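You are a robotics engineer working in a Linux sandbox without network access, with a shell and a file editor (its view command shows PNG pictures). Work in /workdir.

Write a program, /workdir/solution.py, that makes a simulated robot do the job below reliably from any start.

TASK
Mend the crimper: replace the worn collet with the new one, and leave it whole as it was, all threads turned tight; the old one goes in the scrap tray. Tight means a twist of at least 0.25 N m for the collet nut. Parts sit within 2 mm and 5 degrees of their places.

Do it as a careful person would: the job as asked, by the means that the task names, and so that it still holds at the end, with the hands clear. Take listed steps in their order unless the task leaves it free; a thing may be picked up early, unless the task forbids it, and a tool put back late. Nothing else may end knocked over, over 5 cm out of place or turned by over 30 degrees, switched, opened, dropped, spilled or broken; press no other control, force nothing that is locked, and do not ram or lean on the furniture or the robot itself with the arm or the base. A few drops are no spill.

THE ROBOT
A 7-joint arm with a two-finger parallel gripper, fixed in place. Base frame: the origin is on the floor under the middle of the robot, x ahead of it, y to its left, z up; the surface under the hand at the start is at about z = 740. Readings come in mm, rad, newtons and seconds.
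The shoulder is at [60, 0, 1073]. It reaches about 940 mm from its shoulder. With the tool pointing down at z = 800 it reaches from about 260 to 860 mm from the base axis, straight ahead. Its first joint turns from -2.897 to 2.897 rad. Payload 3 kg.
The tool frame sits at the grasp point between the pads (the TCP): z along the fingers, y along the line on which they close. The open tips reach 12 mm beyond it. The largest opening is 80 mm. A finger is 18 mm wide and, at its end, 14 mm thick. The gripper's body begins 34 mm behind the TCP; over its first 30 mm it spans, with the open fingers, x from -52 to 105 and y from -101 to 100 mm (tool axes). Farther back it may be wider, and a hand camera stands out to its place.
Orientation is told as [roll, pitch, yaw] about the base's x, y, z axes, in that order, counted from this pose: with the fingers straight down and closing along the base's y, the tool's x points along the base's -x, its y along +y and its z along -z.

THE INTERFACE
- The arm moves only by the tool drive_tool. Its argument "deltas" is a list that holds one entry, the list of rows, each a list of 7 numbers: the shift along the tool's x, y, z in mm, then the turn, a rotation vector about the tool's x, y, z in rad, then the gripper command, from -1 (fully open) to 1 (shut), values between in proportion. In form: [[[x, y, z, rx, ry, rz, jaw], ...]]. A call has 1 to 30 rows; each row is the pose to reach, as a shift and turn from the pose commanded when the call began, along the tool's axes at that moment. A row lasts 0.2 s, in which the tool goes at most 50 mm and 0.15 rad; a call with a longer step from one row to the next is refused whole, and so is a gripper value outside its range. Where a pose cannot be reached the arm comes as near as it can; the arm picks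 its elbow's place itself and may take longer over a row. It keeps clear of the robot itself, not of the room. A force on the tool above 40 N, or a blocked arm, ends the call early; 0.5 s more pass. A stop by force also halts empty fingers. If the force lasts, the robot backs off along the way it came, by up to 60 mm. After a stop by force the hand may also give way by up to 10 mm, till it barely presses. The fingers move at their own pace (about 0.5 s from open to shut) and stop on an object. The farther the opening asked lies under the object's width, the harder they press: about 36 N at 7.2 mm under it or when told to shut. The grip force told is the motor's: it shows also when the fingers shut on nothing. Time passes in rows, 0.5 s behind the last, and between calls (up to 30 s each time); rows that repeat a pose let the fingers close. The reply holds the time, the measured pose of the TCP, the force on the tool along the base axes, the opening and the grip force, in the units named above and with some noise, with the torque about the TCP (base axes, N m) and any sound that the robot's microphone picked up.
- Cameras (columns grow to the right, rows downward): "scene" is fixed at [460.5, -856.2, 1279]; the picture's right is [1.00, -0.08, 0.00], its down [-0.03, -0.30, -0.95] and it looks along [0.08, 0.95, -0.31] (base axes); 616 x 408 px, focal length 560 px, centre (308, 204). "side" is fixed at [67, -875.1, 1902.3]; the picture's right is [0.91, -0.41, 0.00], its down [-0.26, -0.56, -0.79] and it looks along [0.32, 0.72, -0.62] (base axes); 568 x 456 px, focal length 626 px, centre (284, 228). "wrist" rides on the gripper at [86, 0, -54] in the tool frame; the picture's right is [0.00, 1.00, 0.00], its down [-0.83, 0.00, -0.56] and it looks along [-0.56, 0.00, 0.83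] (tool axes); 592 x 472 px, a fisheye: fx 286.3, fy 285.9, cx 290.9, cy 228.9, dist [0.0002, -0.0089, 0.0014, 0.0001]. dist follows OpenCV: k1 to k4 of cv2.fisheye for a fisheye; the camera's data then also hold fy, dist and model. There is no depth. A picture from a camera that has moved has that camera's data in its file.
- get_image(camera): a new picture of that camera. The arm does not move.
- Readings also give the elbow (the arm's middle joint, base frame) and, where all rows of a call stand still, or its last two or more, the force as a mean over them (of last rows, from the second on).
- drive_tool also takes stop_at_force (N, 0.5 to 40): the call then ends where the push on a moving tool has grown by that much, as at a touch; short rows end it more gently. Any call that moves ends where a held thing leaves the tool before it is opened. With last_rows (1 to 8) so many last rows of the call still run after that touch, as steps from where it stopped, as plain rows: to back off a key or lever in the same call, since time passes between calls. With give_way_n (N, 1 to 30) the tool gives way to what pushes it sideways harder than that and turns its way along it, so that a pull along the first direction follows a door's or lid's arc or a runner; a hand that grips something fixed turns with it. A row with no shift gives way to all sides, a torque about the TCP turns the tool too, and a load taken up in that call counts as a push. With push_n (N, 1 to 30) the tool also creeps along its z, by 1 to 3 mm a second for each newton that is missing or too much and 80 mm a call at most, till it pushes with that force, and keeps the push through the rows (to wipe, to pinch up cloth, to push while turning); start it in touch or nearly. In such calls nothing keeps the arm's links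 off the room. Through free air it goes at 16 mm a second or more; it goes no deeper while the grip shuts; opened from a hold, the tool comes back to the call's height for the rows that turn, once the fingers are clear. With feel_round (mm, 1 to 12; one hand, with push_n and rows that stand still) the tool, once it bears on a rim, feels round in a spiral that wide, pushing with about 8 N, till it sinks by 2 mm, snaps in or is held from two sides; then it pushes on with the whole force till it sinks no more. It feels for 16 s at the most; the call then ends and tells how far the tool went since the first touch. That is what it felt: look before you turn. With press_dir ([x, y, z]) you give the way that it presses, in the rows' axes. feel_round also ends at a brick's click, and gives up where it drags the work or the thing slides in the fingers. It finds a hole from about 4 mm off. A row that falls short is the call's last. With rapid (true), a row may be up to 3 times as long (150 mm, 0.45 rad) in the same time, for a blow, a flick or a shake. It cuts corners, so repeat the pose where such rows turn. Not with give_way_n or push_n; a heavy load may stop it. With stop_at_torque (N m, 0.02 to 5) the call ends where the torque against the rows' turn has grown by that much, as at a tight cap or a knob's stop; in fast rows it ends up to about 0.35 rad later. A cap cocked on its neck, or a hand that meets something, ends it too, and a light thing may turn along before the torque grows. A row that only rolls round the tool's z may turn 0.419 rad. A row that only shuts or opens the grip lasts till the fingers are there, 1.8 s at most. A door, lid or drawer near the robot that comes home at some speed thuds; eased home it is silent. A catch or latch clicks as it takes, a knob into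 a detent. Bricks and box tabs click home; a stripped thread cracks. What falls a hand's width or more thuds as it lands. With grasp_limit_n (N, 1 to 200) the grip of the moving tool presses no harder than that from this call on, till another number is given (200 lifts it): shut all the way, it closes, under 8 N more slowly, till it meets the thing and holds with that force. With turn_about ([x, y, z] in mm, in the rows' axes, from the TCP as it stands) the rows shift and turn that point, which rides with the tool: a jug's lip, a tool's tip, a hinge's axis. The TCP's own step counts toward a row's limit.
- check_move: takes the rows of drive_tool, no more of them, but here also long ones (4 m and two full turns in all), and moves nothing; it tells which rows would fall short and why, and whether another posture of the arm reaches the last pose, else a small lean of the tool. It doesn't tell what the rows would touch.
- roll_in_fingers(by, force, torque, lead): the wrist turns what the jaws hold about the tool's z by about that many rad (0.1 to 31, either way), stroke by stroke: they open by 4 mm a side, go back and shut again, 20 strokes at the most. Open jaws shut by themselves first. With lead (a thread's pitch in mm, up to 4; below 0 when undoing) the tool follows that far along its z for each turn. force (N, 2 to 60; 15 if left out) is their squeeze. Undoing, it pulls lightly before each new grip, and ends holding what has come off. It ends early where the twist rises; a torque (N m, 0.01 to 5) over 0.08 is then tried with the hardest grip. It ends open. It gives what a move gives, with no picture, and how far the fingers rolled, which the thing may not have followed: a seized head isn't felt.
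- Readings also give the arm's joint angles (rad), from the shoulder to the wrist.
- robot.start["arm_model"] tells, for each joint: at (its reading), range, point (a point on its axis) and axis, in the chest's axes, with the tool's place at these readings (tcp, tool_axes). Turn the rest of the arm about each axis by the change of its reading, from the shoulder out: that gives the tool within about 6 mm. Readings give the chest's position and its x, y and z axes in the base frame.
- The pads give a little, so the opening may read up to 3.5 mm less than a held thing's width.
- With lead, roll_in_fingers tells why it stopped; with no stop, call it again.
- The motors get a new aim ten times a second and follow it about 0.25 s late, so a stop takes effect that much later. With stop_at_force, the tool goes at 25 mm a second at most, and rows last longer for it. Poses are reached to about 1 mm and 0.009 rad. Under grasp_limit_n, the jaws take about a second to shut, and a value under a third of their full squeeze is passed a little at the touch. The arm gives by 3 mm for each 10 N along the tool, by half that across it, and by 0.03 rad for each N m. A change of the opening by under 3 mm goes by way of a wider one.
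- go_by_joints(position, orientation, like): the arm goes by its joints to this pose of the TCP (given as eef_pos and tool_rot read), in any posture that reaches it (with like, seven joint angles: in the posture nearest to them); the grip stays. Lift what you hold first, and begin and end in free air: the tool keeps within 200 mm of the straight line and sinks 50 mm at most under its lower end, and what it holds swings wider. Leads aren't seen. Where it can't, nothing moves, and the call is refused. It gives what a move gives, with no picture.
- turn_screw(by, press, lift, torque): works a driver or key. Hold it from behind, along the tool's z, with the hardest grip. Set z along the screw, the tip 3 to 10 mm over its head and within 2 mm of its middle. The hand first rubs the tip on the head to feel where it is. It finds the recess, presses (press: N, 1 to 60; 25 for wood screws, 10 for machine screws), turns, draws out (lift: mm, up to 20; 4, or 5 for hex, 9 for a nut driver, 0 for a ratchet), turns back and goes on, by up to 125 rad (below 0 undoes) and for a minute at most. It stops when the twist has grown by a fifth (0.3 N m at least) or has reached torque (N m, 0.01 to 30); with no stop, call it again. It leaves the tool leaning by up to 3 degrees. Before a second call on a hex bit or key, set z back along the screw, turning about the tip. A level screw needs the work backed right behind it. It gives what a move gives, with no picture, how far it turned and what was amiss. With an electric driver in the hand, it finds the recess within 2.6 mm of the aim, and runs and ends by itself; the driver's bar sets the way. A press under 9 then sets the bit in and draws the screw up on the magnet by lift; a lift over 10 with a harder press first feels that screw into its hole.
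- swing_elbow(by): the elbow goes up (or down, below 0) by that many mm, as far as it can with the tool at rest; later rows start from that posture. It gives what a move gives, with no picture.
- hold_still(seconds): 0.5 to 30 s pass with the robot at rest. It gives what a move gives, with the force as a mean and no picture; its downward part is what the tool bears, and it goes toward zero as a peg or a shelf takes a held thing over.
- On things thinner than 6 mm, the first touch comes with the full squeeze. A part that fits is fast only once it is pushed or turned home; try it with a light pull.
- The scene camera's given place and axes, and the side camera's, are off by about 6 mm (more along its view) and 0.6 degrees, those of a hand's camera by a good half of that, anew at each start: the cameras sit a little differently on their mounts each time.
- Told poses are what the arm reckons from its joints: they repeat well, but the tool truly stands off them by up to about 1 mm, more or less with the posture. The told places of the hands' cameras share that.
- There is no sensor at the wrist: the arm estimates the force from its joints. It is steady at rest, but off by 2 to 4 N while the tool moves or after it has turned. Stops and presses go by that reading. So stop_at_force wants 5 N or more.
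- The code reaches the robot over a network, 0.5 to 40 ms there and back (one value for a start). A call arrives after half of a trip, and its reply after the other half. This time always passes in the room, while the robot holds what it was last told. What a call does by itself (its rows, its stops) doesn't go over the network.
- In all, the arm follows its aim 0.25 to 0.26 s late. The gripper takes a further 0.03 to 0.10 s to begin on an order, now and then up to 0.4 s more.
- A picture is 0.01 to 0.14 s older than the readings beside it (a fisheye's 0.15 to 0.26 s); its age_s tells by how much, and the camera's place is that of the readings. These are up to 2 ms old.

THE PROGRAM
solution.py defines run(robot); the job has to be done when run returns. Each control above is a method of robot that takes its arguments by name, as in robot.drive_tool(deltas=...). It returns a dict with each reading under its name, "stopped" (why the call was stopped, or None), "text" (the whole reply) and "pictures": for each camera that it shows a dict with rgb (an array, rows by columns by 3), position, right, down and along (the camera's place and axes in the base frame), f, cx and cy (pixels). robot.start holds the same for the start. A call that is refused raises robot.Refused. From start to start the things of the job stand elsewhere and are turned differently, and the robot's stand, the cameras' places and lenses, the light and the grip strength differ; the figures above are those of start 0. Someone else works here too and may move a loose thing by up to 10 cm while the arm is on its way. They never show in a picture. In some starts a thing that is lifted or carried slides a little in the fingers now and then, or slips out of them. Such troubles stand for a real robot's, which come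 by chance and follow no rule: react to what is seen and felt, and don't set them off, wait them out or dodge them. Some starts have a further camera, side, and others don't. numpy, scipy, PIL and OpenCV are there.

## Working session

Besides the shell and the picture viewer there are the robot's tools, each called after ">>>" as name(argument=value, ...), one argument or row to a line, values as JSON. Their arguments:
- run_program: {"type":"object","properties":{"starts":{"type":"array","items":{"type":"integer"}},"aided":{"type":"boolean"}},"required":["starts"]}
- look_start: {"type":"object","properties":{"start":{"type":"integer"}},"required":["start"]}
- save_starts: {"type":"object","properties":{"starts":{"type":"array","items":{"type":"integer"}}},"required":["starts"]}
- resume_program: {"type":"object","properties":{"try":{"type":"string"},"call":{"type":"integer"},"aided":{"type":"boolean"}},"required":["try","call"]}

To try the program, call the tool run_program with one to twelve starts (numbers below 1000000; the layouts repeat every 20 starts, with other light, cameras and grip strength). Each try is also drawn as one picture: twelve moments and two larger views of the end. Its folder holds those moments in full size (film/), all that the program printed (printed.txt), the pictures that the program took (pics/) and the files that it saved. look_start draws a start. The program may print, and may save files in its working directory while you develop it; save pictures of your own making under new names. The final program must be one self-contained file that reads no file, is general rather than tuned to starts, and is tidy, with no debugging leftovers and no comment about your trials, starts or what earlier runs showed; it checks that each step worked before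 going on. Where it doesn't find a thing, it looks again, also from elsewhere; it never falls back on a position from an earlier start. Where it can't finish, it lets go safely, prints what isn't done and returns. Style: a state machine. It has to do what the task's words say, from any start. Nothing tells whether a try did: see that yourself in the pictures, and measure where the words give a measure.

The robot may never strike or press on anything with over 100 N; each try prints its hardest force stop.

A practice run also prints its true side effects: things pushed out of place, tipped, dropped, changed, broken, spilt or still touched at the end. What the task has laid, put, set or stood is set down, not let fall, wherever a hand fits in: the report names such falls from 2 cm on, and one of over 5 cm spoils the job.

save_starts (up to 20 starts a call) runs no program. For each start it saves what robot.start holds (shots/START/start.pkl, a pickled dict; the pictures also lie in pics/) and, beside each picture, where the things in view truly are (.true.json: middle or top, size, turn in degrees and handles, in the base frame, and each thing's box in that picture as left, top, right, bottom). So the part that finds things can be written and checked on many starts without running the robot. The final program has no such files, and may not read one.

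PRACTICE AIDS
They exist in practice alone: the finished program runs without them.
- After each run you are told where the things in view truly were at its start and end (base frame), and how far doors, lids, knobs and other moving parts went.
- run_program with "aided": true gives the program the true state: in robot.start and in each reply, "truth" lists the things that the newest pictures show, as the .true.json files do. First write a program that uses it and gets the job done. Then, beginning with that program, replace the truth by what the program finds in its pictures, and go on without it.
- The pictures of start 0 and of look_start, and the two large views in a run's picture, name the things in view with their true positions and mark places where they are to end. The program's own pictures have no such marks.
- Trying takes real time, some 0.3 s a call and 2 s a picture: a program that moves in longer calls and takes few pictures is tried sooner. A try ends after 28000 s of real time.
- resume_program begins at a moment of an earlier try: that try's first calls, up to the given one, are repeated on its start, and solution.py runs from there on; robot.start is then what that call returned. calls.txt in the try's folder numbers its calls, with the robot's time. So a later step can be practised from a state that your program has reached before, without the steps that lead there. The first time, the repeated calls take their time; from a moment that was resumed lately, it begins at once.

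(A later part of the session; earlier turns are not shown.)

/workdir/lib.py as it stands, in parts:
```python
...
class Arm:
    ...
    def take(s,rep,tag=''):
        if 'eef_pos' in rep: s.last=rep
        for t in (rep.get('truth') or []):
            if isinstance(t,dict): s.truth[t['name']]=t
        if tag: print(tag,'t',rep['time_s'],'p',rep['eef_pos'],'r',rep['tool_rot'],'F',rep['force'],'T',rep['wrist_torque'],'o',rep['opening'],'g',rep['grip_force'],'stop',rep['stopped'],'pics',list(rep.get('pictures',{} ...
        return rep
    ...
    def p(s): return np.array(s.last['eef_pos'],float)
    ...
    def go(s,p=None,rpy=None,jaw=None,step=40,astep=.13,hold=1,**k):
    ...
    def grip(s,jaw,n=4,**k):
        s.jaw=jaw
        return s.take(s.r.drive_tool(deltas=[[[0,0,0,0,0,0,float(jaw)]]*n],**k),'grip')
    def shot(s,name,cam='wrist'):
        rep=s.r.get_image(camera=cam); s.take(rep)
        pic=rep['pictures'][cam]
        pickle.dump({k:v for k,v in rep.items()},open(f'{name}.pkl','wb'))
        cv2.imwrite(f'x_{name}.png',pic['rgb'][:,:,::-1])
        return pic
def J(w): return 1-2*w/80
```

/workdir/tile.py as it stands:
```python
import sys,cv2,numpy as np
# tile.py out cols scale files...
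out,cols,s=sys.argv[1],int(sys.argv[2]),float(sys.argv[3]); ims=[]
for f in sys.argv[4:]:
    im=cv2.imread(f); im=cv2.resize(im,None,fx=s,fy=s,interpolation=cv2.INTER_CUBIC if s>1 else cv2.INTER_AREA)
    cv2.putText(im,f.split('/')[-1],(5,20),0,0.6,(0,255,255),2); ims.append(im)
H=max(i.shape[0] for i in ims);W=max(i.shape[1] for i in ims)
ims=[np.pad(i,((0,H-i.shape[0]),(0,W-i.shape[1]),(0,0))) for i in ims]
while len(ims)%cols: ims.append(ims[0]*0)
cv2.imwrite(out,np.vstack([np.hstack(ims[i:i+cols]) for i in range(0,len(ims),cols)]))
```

View /workdir/pics/t.png

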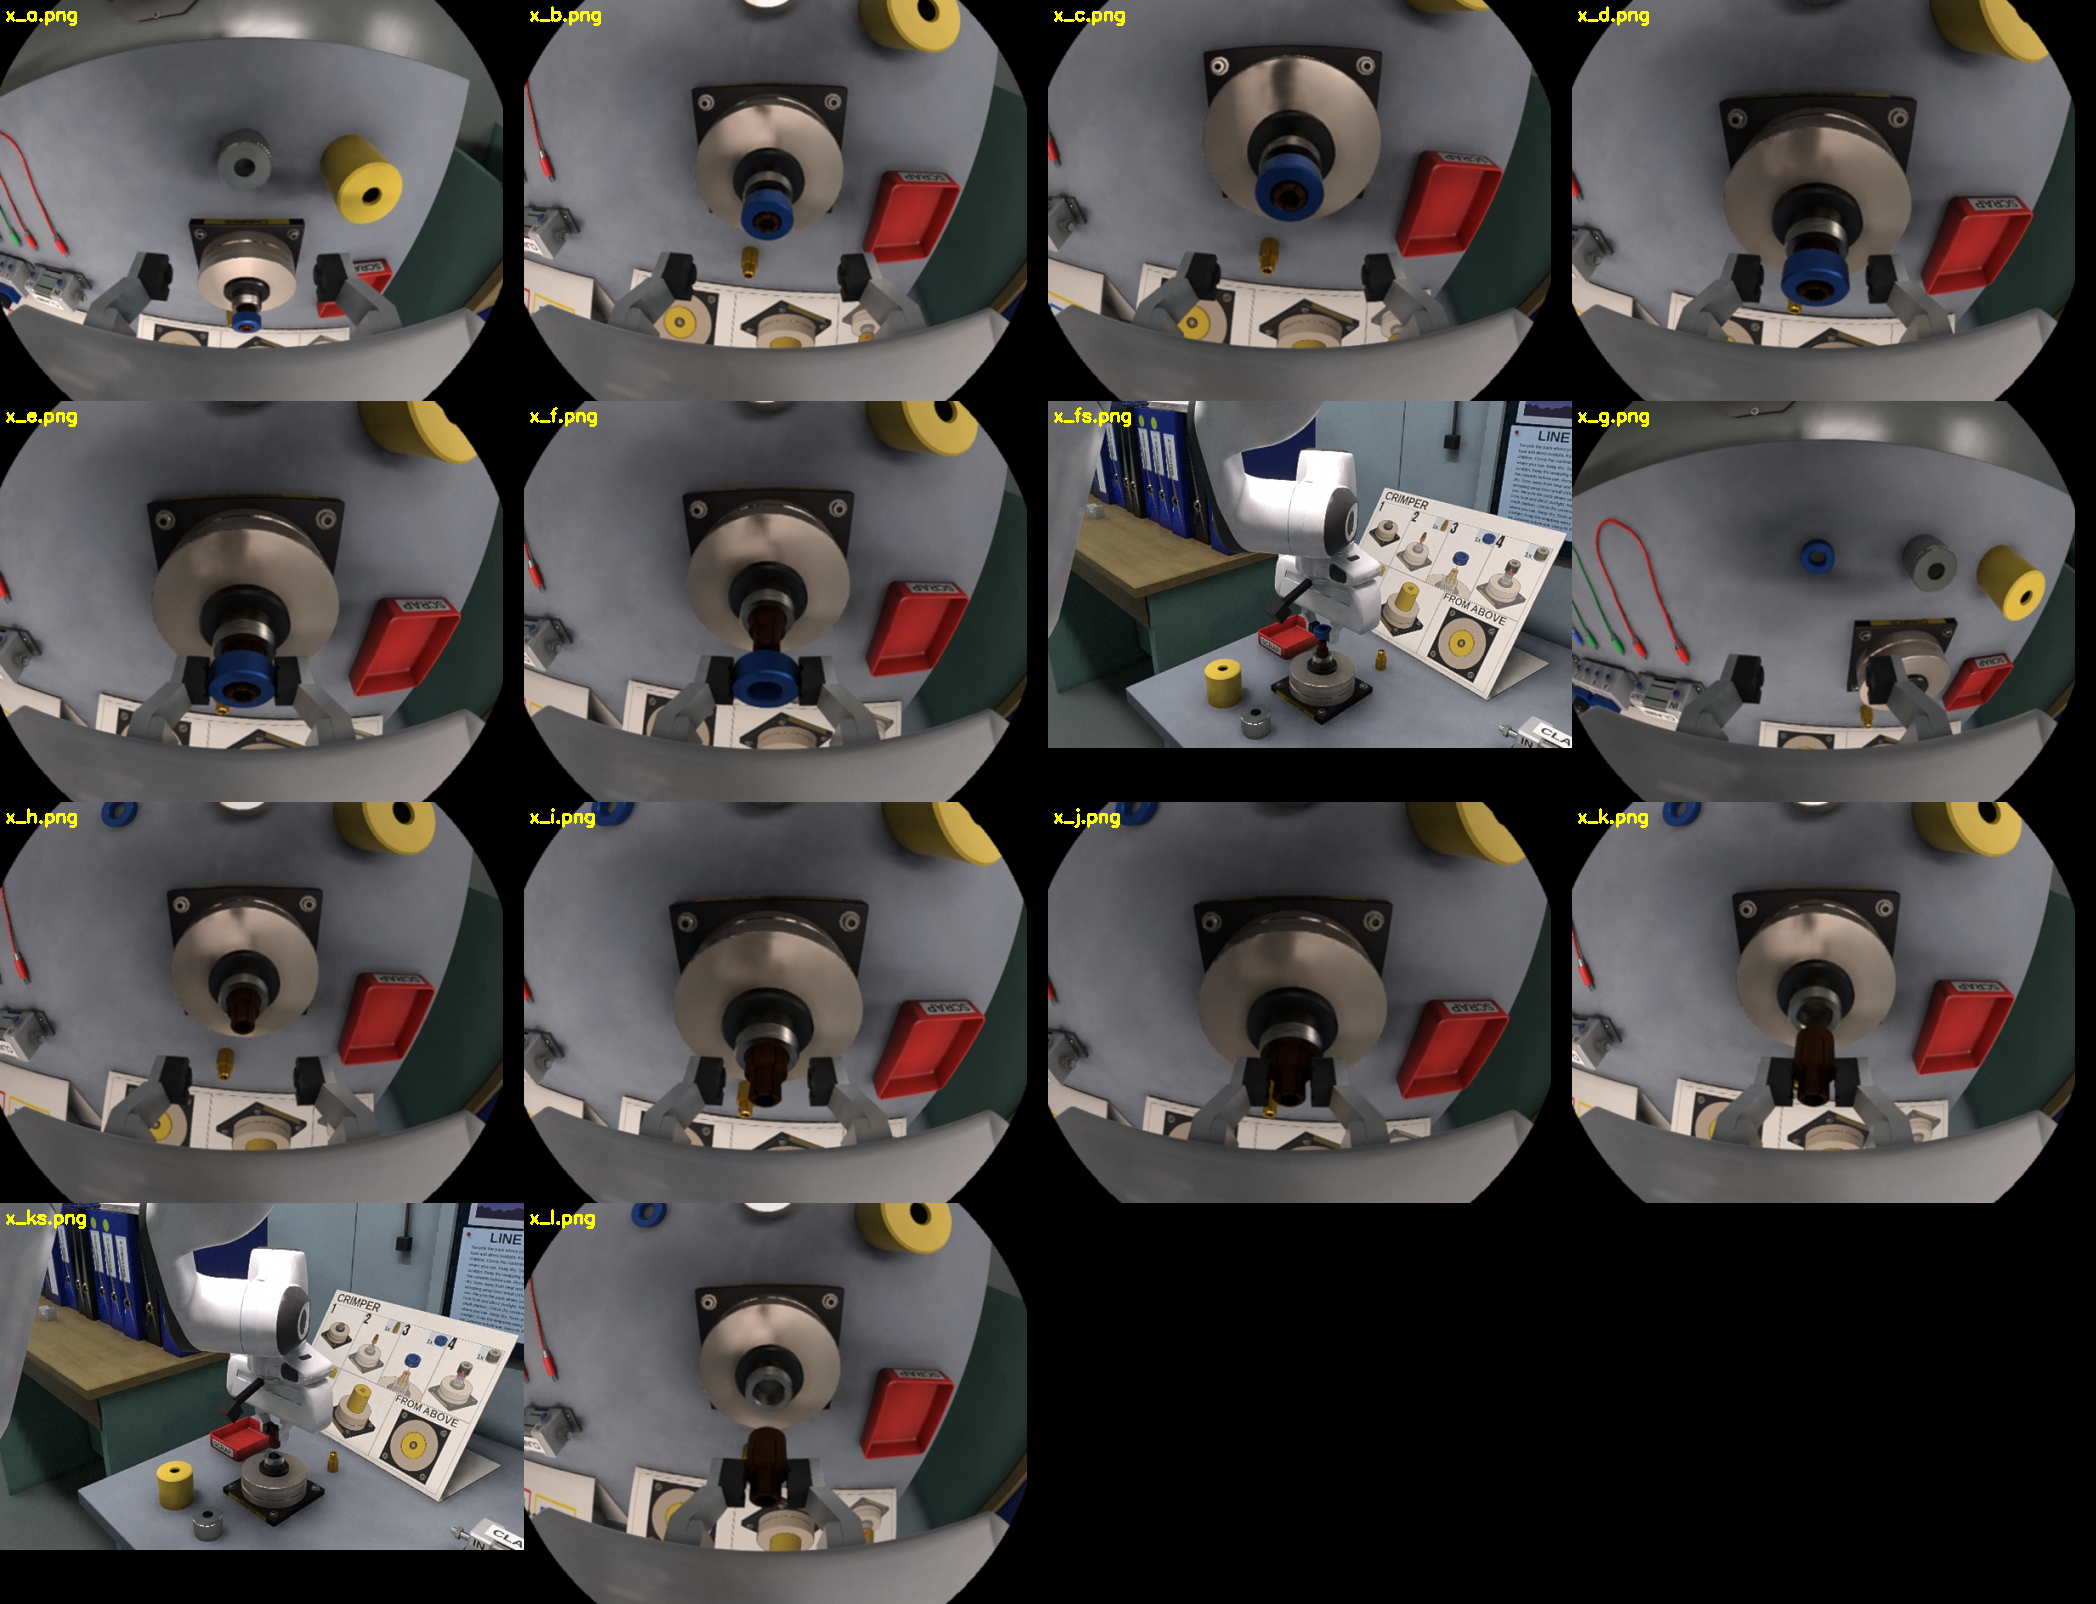

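```bash
cd /workdir; tail -1 runs/006*/calls.txt; cat > solution.py <<'E'
import sys; sys.path.insert(0,'/workdir')
from lib import *
def run(robot):
    a=Arm(robot); Z=[0,0,0]
    c=np.array([610,320.])
    def put(g,z,w):
        a.go([*g,880],Z); a.go([*g,z+12],Z)
        r=a.go([*g,z-6],Z,step=2,stop_at_force=6)
        a.grip(J(w),n=2); a.go([*g,880],Z)
    def get(g,z,w,f):
        a.go([*g,880],Z,jaw=J(w)); a.go([*g,z+30],Z); a.go([*g,z],Z,stop_at_force=8); a.go([*g,z],Z)
        a.grip(1,n=2,grasp_limit_n=f); a.go([*g,900],Z)
    def tr():
        r=robot.get_image(camera='wrist'); print([ (t['name'],t['centre'],t['yaw'],t['tilt'],t['foot_top_z']) for t in r['truth'] if 'collet' in t['name'] or 'ring' in t['name'] or 'guard' in t['name']])
    put([680,475],775,36); a.shot('a')
    a.go([c[0]+60,c[1],850],Z); a.shot('a2')
    a.go([c[0],c[1],850],Z); a.shot('a3')
    get([739,295],770,40,20); a.shot('b')
    a.go([*c,860],Z); a.go([*c,852],Z); a.shot('c')
    r=a.go([*c,826],Z,step=2,stop_at_force=8); print(r.get('heard')); tr()
    a.grip(J(40),n=2); a.go([*c,880],Z); a.shot('d')
    get([471,219.5],753,50,20); a.shot('e')
    a.go([*c,860],Z); a.go([*c,855],Z); a.shot('f')
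    r=a.go([*c,830],Z,step=2,stop_at_force=8); print(r.get('heard')); tr()
    a.grip(J(50),n=2); a.go([*c,880],Z); a.shot('g')
    get([470,320],762,65,30); a.shot('h')
    a.go([*c,870],[0,0,1.2]); a.go([*c,866],[0,0,1.2]); a.shot('i')
    r=a.go([*c,828],[0,0,1.2],step=2,stop_at_force=8); print(r.get('heard')); tr()
    a.shot('j')
E
```

```text
118 175.6 s get_image
```

>>> resume_program(
  try="006_start3",
  call=117,
  aided=true,
)

```text
start 3: the program ran to its end; ended at 237 s after 53 calls; force stops 0; side effects: ch nut is still touched; picture: runs/007_start3/film.png
truly, at the start (base frame, mm): new collet middle [739.0, 295.0, 759.0], turned -81.0 degrees; collet nut middle [610.0, 320.0, 824.0], turned -90.0 degrees; finger guard middle [610.0, 320.0, 819.0], turned -90.0 degrees; scrap top [680.0, 475.0, 744.0], turned -90.0 degrees
truly, at the end (base frame, mm): new collet middle [610.0, 320.0, 820.0], turned -80.0 degrees; thrust ring middle [611.0, 319.0, 831.0], turned -90.0 degrees; collet nut middle [610.0, 320.0, 830.0], turned 140.0 degrees; finger guard middle [481.0, 419.0, 769.0], turned -90.0 degrees; worn collet middle [681.0, 474.0, 763.0], turned -90.0 degrees; scrap top [680.0, 475.0, 744.0], turned -90.0 degrees; scrap tray middle [680.0, 475.0, 755.0], turned -90.0 degrees; leaflet middle [913.0, 308.0, 873.0], turned -98.0 degrees; red air hose middle [493.0, -10.0, 743.0]
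d; the commanded pose now lies on the row's line, as far along as the tool got pics []
None
[('new collet', [610.0, 320.0, 820.0], -80.0, 0, [801.0, 839.0]), ('thrust ring', [611.0, 319.0, 831.0], -90.0, 1, [825.0, 837.0]), ('collet nut', [470.0, 320.0, 756.0], 70.0, 0, [740.0, 773.0]), ('finger guard', [480.0, 419.0, 769.0], -90.0, 0, [740.0, 798.0]), ('worn collet', [681.0, 474.0, 763.0], -90.0, 0, [744.0, 782.0])]
grip t 219.1 p [610.3, 319.9, 838.3] r [0.002, 0.0, -0.003] F [1.2, -1.0, 0.4] T [0.17, 0.1, 0.06] o 50.5 g 0.0 stop None pics []
go t 220.2 p [609.8, 320.2, 879.4] r [-0.004, 0.004, 0.005] F [1.7, -0.2, 0.7] T [0.06, -0.01, -0.06] o 50.5 g 0.2 stop None pics []
go t 222.0 p [470.5, 320.6, 880.3] r [0.0, -0.002, -0.005] F [2.3, 0.2, -0.2] T [0.09, 0.12, -0.05] o 64.5 g 0.1 stop None pics []
go t 223.5 p [469.3, 320.0, 792.1] r [-0.002, 0.0, 0.002] F [1.6, 0.4, 0.5] T [0.08, 0.11, 0.06] o 64.5 g 0.0 stop None pics []
go t 225.5 p [470.1, 320.9, 764.0] r [0.0, 0.0, 0.002] F [-1.8, 1.0, -0.2] T [-0.05, -0.05, 0.01] o 64.5 g 0.2 stop stopped in row 2: the force on the tool changed by as much as was asked; the commanded pose now lies on the row's line, as far along as the tool got pics []
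go t 226.4 p [470.5, 320.4, 763.7] r [0.005, -0.004, 0.003] F [-1.1, 1.5, 2.9] T [0.18, -0.11, 0.07] o 64.5 g 0.0 stop None pics []
grip t 227.9 p [470.0, 320.4, 763.8] r [0.002, 0.0, -0.001] F [-2.8, 1.4, 5.0] T [-0.16, -0.21, 0.18] o 42.8 g 29.1 stop None pics []
go t 229.4 p [469.7, 320.1, 898.6] r [-0.002, 0.003, -0.002] F [-0.8, 0.1, -5.8] T [-0.02, -0.09, -0.08] o 42.8 g 28.6 stop None pics []
go t 232.2 p [610.6, 319.9, 870.2] r [-0.002, -0.002, 1.196] F [-1.9, 0.9, -2.8] T [0.1, -0.01, 0.06] o 42.8 g 29.3 stop None pics []
go t 233.1 p [609.7, 320.8, 866.0] r [-0.002, -0.002, 1.204] F [-0.1, -1.1, 1.3] T [0.31, 0.17, 0.1] o 42.8 g 29.1 stop None pics []
go t 237.0 p [610.2, 320.1, 837.8] r [0.0, 0.003, 1.204] F [-1.6, -0.4, -2.6] T [-0.01, -0.23, -0.16] o 42.8 g 29.5 stop stopped in row 17: the force on the tool changed by as much as was asked; the commanded pose now lies on the row's line, as far along as the tool got pics []
None
[('new collet', [610.0, 320.0, 820.0], -80.0, 0, [801.0, 839.0]), ('thrust ring', [611.0, 319.0, 831.0], -90.0, 0, [825.0, 837.0]), ('collet nut', [610.0, 320.0, 830.0], 140.0, 0, [813.0, 846.0]), ('finger guard', [481.0, 419.0, 769.0], -90.0, 0, [740.0, 798.0]), ('worn collet', [681.0, 474.0, 763.0], -90.0, 0, [744.0, 782.0])]
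```

```bash
cd /workdir; cut -c1-330 runs/007*/printed.txt | sed 's/stop None pics \[\]//' | cut -c1-330; python3 tile.py pics/t.png 4 0.85 runs/007_start3/x_*.png; tail -1 runs/007*/calls.txt
```

```text
go t 177.3 p [678.9, 475.6, 879.4] r [0.0, -0.002, 0.005] F [1.0, 1.3, -0.6] T [-0.18, -0.01, -0.21] o 19.0 g 17.2 
go t 178.6 p [680.3, 474.4, 787.2] r [-0.004, 0.002, -0.003] F [1.4, 1.2, 0.7] T [-0.1, 0.17, -0.15] o 19.0 g 17.5 
go t 181.1 p [680.7, 475.3, 776.1] r [-0.002, 0.0, 0.002] F [-2.6, 1.0, 0.7] T [-0.17, -0.25, -0.07] o 19.0 g 17.1 stop stopped in row 10: the force on the tool changed by as much as was asked; the commanded pose now lies on the row's line, as far along as the tool got pics []
grip t 182.2 p [680.7, 475.3, 776.0] r [-0.002, 0.0, 0.002] F [-2.1, 1.3, 0.1] T [-0.14, -0.28, -0.09] o 36.0 g 0.1 
go t 183.6 p [679.1, 474.3, 879.6] r [-0.002, 0.0, 0.002] F [-2.0, 0.3, -0.4] T [-0.08, -0.21, 0.08] o 36.0 g 0.2 
go t 185.1 p [670.3, 319.6, 849.6] r [0.007, -0.002, -0.002] F [-1.1, 1.2, -1.3] T [-0.15, -0.26, 0.0] o 36.0 g 0.0 
go t 186.3 p [610.1, 320.3, 849.2] r [0.0, 0.003, -0.002] F [-1.9, -2.2, -0.6] T [0.21, -0.23, 0.12] o 36.0 g 0.1 
go t 187.8 p [738.6, 294.7, 880.5] r [0.0, -0.003, 0.0] F [-1.5, -0.8, -1.3] T [0.02, -0.32, -0.15] o 40.0 g 0.1 
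go t 189.2 p [738.9, 295.3, 799.6] r [-0.002, -0.002, 0.0] F [0.1, 1.0, -0.3] T [-0.24, -0.03, 0.05] o 40.0 g 0.1 
go t 191.1 p [738.9, 295.3, 770.8] r [-0.002, -0.002, 0.0] F [-3.1, -2.3, -0.2] T [0.2, -0.46, 0.1] o 40.0 g 0.1 
go t 192.0 p [739.0, 295.0, 769.7] r [0.003, 0.005, 0.0] F [0.3, -0.6, 1.6] T [0.1, -0.06, 0.04] o 40.0 g 0.0 
grip t 193.7 p [739.1, 295.1, 769.7] r [0.005, 0.005, 0.0] F [-0.1, 0.0, 1.2] T [0.08, -0.07, 0.07] o 19.2 g 18.1 
go t 195.2 p [738.5, 295.5, 899.6] r [-0.005, -0.002, 0.0] F [-0.9, -1.3, -1.8] T [0.22, -0.32, -0.12] o 19.2 g 17.7 
go t 196.8 p [610.4, 319.7, 860.7] r [0.003, 0.0, -0.002] F [-0.7, -2.2, -0.1] T [0.36, -0.18, -0.11] o 19.2 g 17.7 
go t 197.7 p [610.1, 319.9, 852.0] r [0.002, 0.0, -0.002] F [-2.6, 0.1, -0.5] T [0.1, -0.41, 0.13] o 19.2 g 17.9 
go t 200.9 p [609.8, 320.4, 830.8] r [0.0, 0.003, 0.005] F [2.6, -2.0, 1.7] T [0.29, 0.31, -0.11] o 19.2 g 17.9 stop stopped in row 13: the force on the tool changed by as much as was asked; the commanded pose now lies on the row's line, as far along as the tool got pics []
None
[('new collet', [610.0, 320.0, 820.0], -80.0, 0, [801.0, 839.0]), ('thrust ring', [471.0, 219.0, 746.0], -90.0, 0, [740.0, 752.0]), ('collet nut', [470.0, 320.0, 756.0], 70.0, 0, [740.0, 773.0]), ('finger guard', [480.0, 419.0, 769.0], -90.0, 0, [740.0, 798.0]), ('worn collet', [681.0, 474.0, 763.0], -90.0, 0, [744.0, 782.0])]
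grip t 202.1 p [609.8, 320.3, 830.8] r [-0.002, 0.003, 0.005] F [2.1, -1.9, 0.8] T [0.23, 0.25, -0.12] o 40.2 g 0.0 
go t 203.2 p [609.6, 319.5, 880.1] r [0.002, 0.0, -0.003] F [1.8, -1.2, -0.7] T [0.06, 0.26, -0.17] o 40.2 g 0.0 
go t 204.9 p [472.0, 219.2, 879.8] r [-0.002, 0.0, 0.004] F [2.5, 0.3, -1.6] T [0.01, 0.21, -0.09] o 50.2 g 0.1 
go t 206.2 p [471.0, 219.6, 782.9] r [-0.002, 0.002, 0.005] F [0.8, -1.9, 0.9] T [0.29, 0.09, -0.27] o 50.2 g 0.0 
go t 208.2 p [471.1, 219.2, 753.2] r [0.003, -0.004, -0.006] F [1.9, 0.1, 1.7] T [-0.08, 0.23, 0.02] o 50.2 g 0.1 
go t 209.1 p [470.6, 219.9, 753.4] r [-0.003, 0.002, -0.005] F [2.2, 0.6, -1.1] T [-0.21, 0.28, -0.04] o 50.2 g 0.0 
grip t 210.8 p [470.7, 219.9, 753.4] r [-0.004, 0.002, 0.003] F [1.2, 2.0, -1.4] T [-0.36, 0.19, 0.03] o 29.5 g 17.2 
go t 212.3 p [470.5, 218.9, 899.4] r [0.0, -0.004, -0.005] F [-0.5, 0.1, -2.2] T [-0.11, -0.12, 0.24] o 29.5 g 17.4 
go t 214.1 p [610.1, 320.8, 859.5] r [0.001, 0.0, 0.005] F [1.1, 1.6, -0.9] T [-0.16, 0.19, 0.1] o 29.5 g 17.7 
go t 215.0 p [609.9, 319.5, 854.8] r [0.002, 0.0, -0.003] F [0.1, 0.0, -1.3] T [-0.19, 0.16, 0.1] o 29.5 g 17.2 
go t 218.0 p [610.3, 319.9, 838.3] r [0.002, 0.0, -0.003] F [0.7, -0.3, 0.9] T [0.12, 0.06, 0.05] o 29.5 g 17.8 stop stopped in row 12: the force on the tool changed by as much as was asked; the commanded pose now lies on the row's line, as far along as the tool got pics []
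None
[('new collet', [610.0, 320.0, 820.0], -80.0, 0, [801.0, 839.0]), ('thrust ring', [611.0, 319.0, 831.0], -90.0, 1, [825.0, 837.0]), ('collet nut', [470.0, 320.0, 756.0], 70.0, 0, [740.0, 773.0]), ('finger guard', [480.0, 419.0, 769.0], -90.0, 0, [740.0, 798.0]), ('worn collet', [681.0, 474.0, 763.0], -90.0, 0, [744.0, 782.0])]
grip t 219.1 p [610.3, 319.9, 838.3] r [0.002, 0.0, -0.003] F [1.2, -1.0, 0.4] T [0.17, 0.1, 0.06] o 50.5 g 0.0 
go t 220.2 p [609.8, 320.2, 879.4] r [-0.004, 0.004, 0.005] F [1.7, -0.2, 0.7] T [0.06, -0.01, -0.06] o 50.5 g 0.2 
go t 222.0 p [470.5, 320.6, 880.3] r [0.0, -0.002, -0.005] F [2.3, 0.2, -0.2] T [0.09, 0.12, -0.05] o 64.5 g 0.1 
go t 223.5 p [469.3, 320.0, 792.1] r [-0.002, 0.0, 0.002] F [1.6, 0.4, 0.5] T [0.08, 0.11, 0.06] o 64.5 g 0.0 
go t 225.5 p [470.1, 320.9, 764.0] r [0.0, 0.0, 0.002] F [-1.8, 1.0, -0.2] T [-0.05, -0.05, 0.01] o 64.5 g 0.2 stop stopped in row 2: the force on the tool changed by as much as was asked; the commanded pose now lies on the row's line, as far along as the tool got pics []
go t 226.4 p [470.5, 320.4, 763.7] r [0.005, -0.004, 0.003] F [-1.1, 1.5, 2.9] T [0.18, -0.11, 0.07] o 64.5 g 0.0 
grip t 227.9 p [470.0, 320.4, 763.8] r [0.002, 0.0, -0.001] F [-2.8, 1.4, 5.0] T [-0.16, -0.21, 0.18] o 42.8 g 29.1 
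go t 229.4 p [469.7, 320.1, 898.6] r [-0.002, 0.003, -0.002] F [-0.8, 0.1, -5.8] T [-0.02, -0.09, -0.08] o 42.8 g 28.6 
go t 232.2 p [610.6, 319.9, 870.2] r [-0.002, -0.002, 1.196] F [-1.9, 0.9, -2.8] T [0.1, -0.01, 0.06] o 42.8 g 29.3 
go t 233.1 p [609.7, 320.8, 866.0] r [-0.002, -0.002, 1.204] F [-0.1, -1.1, 1.3] T [0.31, 0.17, 0.1] o 42.8 g 29.1 
go t 237.0 p [610.2, 320.1, 837.8] r [0.0, 0.003, 1.204] F [-1.6, -0.4, -2.6] T [-0.01, -0.23, -0.16] o 42.8 g 29.5 stop stopped in row 17: the force on the tool changed by as much as was asked; the commanded pose now lies on the row's line, as far along as the tool got pics []
None
[('new collet', [610.0, 320.0, 820.0], -80.0, 0, [801.0, 839.0]), ('thrust ring', [611.0, 319.0, 831.0], -90.0, 0, [825.0, 837.0]), ('collet nut', [610.0, 320.0, 830.0], 140.0, 0, [813.0, 846.0]), ('finger guard', [481.0, 419.0, 769.0], -90.0, 0, [740.0, 798.0]), ('worn collet', [681.0, 474.0, 763.0], -90.0, 0, [744.0, 782.0])]
170 237.1 s get_image
```

View /workdir/pics/t.png

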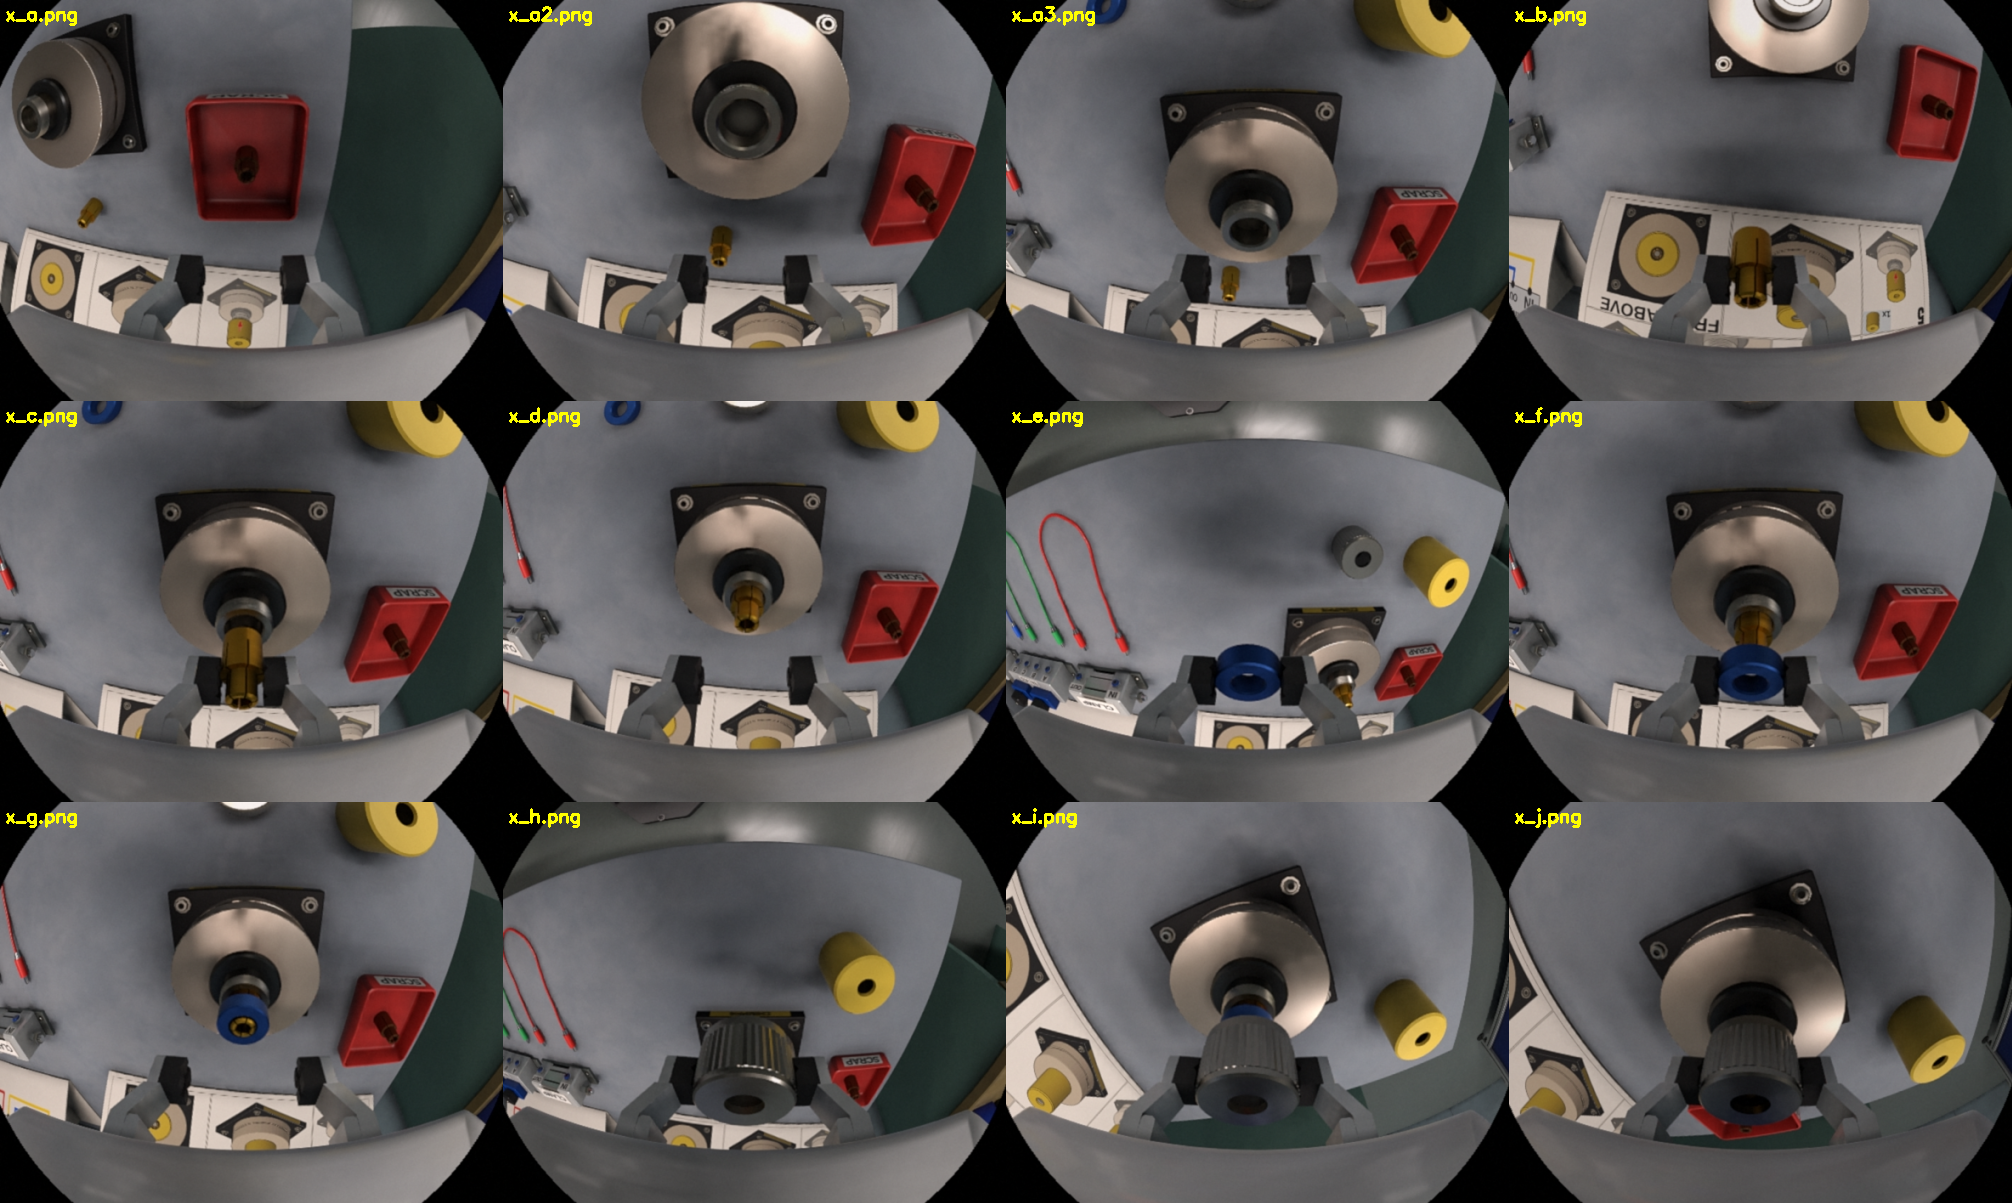

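```bash
cd /workdir; cat > solution.py <<'E'
import sys; sys.path.insert(0,'/workdir')
from lib import *
def run(robot):
    a=Arm(robot); Z=[0,0,0]
    c=np.array([610,320.])
    def tr():
        r=robot.get_image(camera='wrist'); print([ (t['name'],t['centre'],t['yaw'],t['tilt'],t['foot_top_z']) for t in r['truth'] if 'nut' in t['name'] or 'guard' in t['name']])
    for i in range(14):
        r=a.take(robot.drive_tool(deltas=[[[0,0,0.2*(k+1)/6.283*1.5,0,0,0.2*(k+1),1] for k in range(12)]],push_n=5,stop_at_torque=0.3,grasp_limit_n=200),'turn'); print(r.get('heard')); tr()
        if r['stopped']: print(r['text']); break
        z=a.p[2]
        a.grip(J(56),n=2)
        a.go([*c,z],[0,0,1.2],astep=.15)
        a.grip(1,n=2,grasp_limit_n=30)
    for k in range(10):
        r=a.take(robot.drive_tool(deltas=[[[0,0,0,0,0,0.01,1]]*3]),'nudge'); print(r.get('heard'))
    tr()
    a.grip(J(56),n=2)
    a.go([*c,900],Z)
    def get(g,z,w,f):
        a.go([*g,880],Z,jaw=J(w)); a.go([*g,z+30],Z); a.go([*g,z],Z,stop_at_force=8); a.go([*g,z],Z)
        a.grip(1,n=2,grasp_limit_n=f); a.go([*g,900],Z)
    get([480.5,419],782,80,30)
    a.go([*c,900],Z);a.go([*c,895],Z); a.shot('a')
    r=a.go([*c,828],Z,step=3,stop_at_force=8); print(r.get('heard')); tr()
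    r=a.go([*c,826],Z,step=1,stop_at_force=25); print(r.get('heard')); tr()
    a.shot('b')
    a.grip(-1,n=2); a.go([*c,950],Z); a.shot('c')
E
```

```text
(no output)
```

>>> resume_program(
  try="007_start3",
  call=168,
  aided=true,
)

```text
start 3: the program ran to its end; ended at 386 s after 87 calls; force stops 0; side effects: none; picture: runs/008_start3/film.png
truly, at the start (base frame, mm): new collet middle [739.0, 295.0, 759.0], turned -81.0 degrees; collet nut middle [610.0, 320.0, 824.0], turned -90.0 degrees; finger guard middle [610.0, 320.0, 819.0], turned -90.0 degrees; scrap top [680.0, 475.0, 744.0], turned -90.0 degrees
truly, at the end (base frame, mm): new collet middle [742.0, 288.0, 759.0], turned -79.0 degrees; thrust ring middle [610.0, 319.0, 821.0], turned -21.0 degrees; collet nut middle [493.0, 197.0, 756.0], turned -53.0 degrees; finger guard middle [610.0, 320.0, 819.0], turned -90.0 degrees; worn collet middle [681.0, 474.0, 763.0], turned -90.0 degrees; scrap top [680.0, 475.0, 744.0], turned -90.0 degrees; scrap tray middle [680.0, 475.0, 755.0], turned -90.0 degrees; leaflet middle [913.0, 308.0, 873.0], turned -98.0 degrees; red plug middle [609.0, 32.0, 746.0], turned -90.0 degrees; red air hose middle [493.0, -10.0, 743.0]; red plug middle [609.0, -52.0, 746.0], turned -90.0 degrees
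, 0.005, 1.082] F [1.4, -0.7, 3.7] T [0.24, 0.45, 0.46] o 31.2 g 35.5 stop None pics []
None
[('collet nut', [493.0, 197.0, 756.0], -53.0, 180, [740.0, 773.0]), ('finger guard', [481.0, 418.0, 769.0], -90.0, 0, [740.0, 798.0])]
grip t 362.3 p [610.8, 321.5, 825.9] r [-0.005, 0.005, 1.065] F [-0.4, 0.5, 0.8] T [0.0, -0.06, -0.13] o 56.2 g 0.1 stop None pics []
go t 364.8 p [609.9, 319.7, 899.6] r [0.004, -0.004, 0.0] F [0.2, 2.6, -1.1] T [-0.21, -0.21, -0.05] o 56.2 g 0.1 stop None pics []
go t 366.5 p [479.9, 418.5, 880.8] r [-0.004, 0.002, 0.0] F [0.0, 2.0, 1.1] T [-0.18, -0.25, -0.06] o 80.0 g 0.0 stop None pics []
go t 367.6 p [480.9, 420.0, 811.9] r [-0.002, 0.002, 0.0] F [0.1, 0.4, 1.8] T [-0.1, -0.07, -0.12] o 80.0 g 0.0 stop None pics []
go t 369.6 p [480.6, 419.0, 782.1] r [0.005, 0.003, 0.0] F [0.6, -0.3, 0.6] T [0.21, -0.04, 0.11] o 80.0 g 0.0 stop None pics []
go t 370.5 p [480.6, 419.0, 782.2] r [-0.002, -0.004, 0.0] F [-0.7, 0.5, 0.9] T [0.11, -0.12, 0.01] o 80.0 g 0.2 stop None pics []
grip t 372.0 p [480.6, 419.0, 782.2] r [-0.002, -0.004, 0.0] F [-0.7, 0.4, 1.3] T [0.1, -0.14, 0.0] o 58.2 g 27.8 stop None pics []
go t 373.3 p [480.5, 418.1, 899.2] r [0.003, 0.003, 0.002] F [1.6, -0.4, -1.8] T [0.08, -0.01, 0.01] o 58.2 g 28.6 stop None pics []
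go t 375.0 p [610.0, 319.5, 900.1] r [-0.003, -0.002, -0.005] F [-0.1, 2.6, -3.1] T [-0.37, -0.22, 0.03] o 58.2 g 28.3 stop None pics []
go t 376.0 p [609.9, 320.2, 895.4] r [0.002, 0.002, 0.004] F [0.1, -0.5, -0.4] T [-0.03, -0.15, 0.07] o 58.2 g 28.2 stop None pics []
go t 381.2 p [609.8, 320.3, 832.3] r [-0.002, 0.0, 0.003] F [1.2, 3.3, 1.3] T [-0.32, 0.14, -0.12] o 58.2 g 28.6 stop stopped in row 24: the force on the tool changed by as much as was asked; the commanded pose now lies on the row's line, as far along as the tool got pics []
snap
[('collet nut', [493.0, 197.0, 756.0], -53.0, 180, [740.0, 773.0]), ('finger guard', [610.0, 320.0, 819.0], -90.0, 0, [790.0, 848.0])]
go t 383.4 p [609.8, 320.3, 832.3] r [-0.002, 0.0, 0.003] F [-5.0, -2.0, 11.8] T [-0.14, 0.03, 0.0] o 58.2 g 28.2 stop None pics []
None
[('collet nut', [493.0, 197.0, 756.0], -53.0, 180, [740.0, 773.0]), ('finger guard', [610.0, 320.0, 819.0], -90.0, 0, [790.0, 848.0])]
grip t 385.0 p [609.8, 320.3, 832.3] r [-0.002, 0.0, 0.002] F [0.7, -0.4, -2.4] T [0.06, 0.08, 0.01] o 80.0 g 0.1 stop None pics []
go t 386.3 p [609.9, 319.6, 943.6] r [0.0, 0.0, 0.003] F [-0.7, -1.1, -2.0] T [0.08, 0.02, -0.01] o 80.0 g 0.0 stop None pics []
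```

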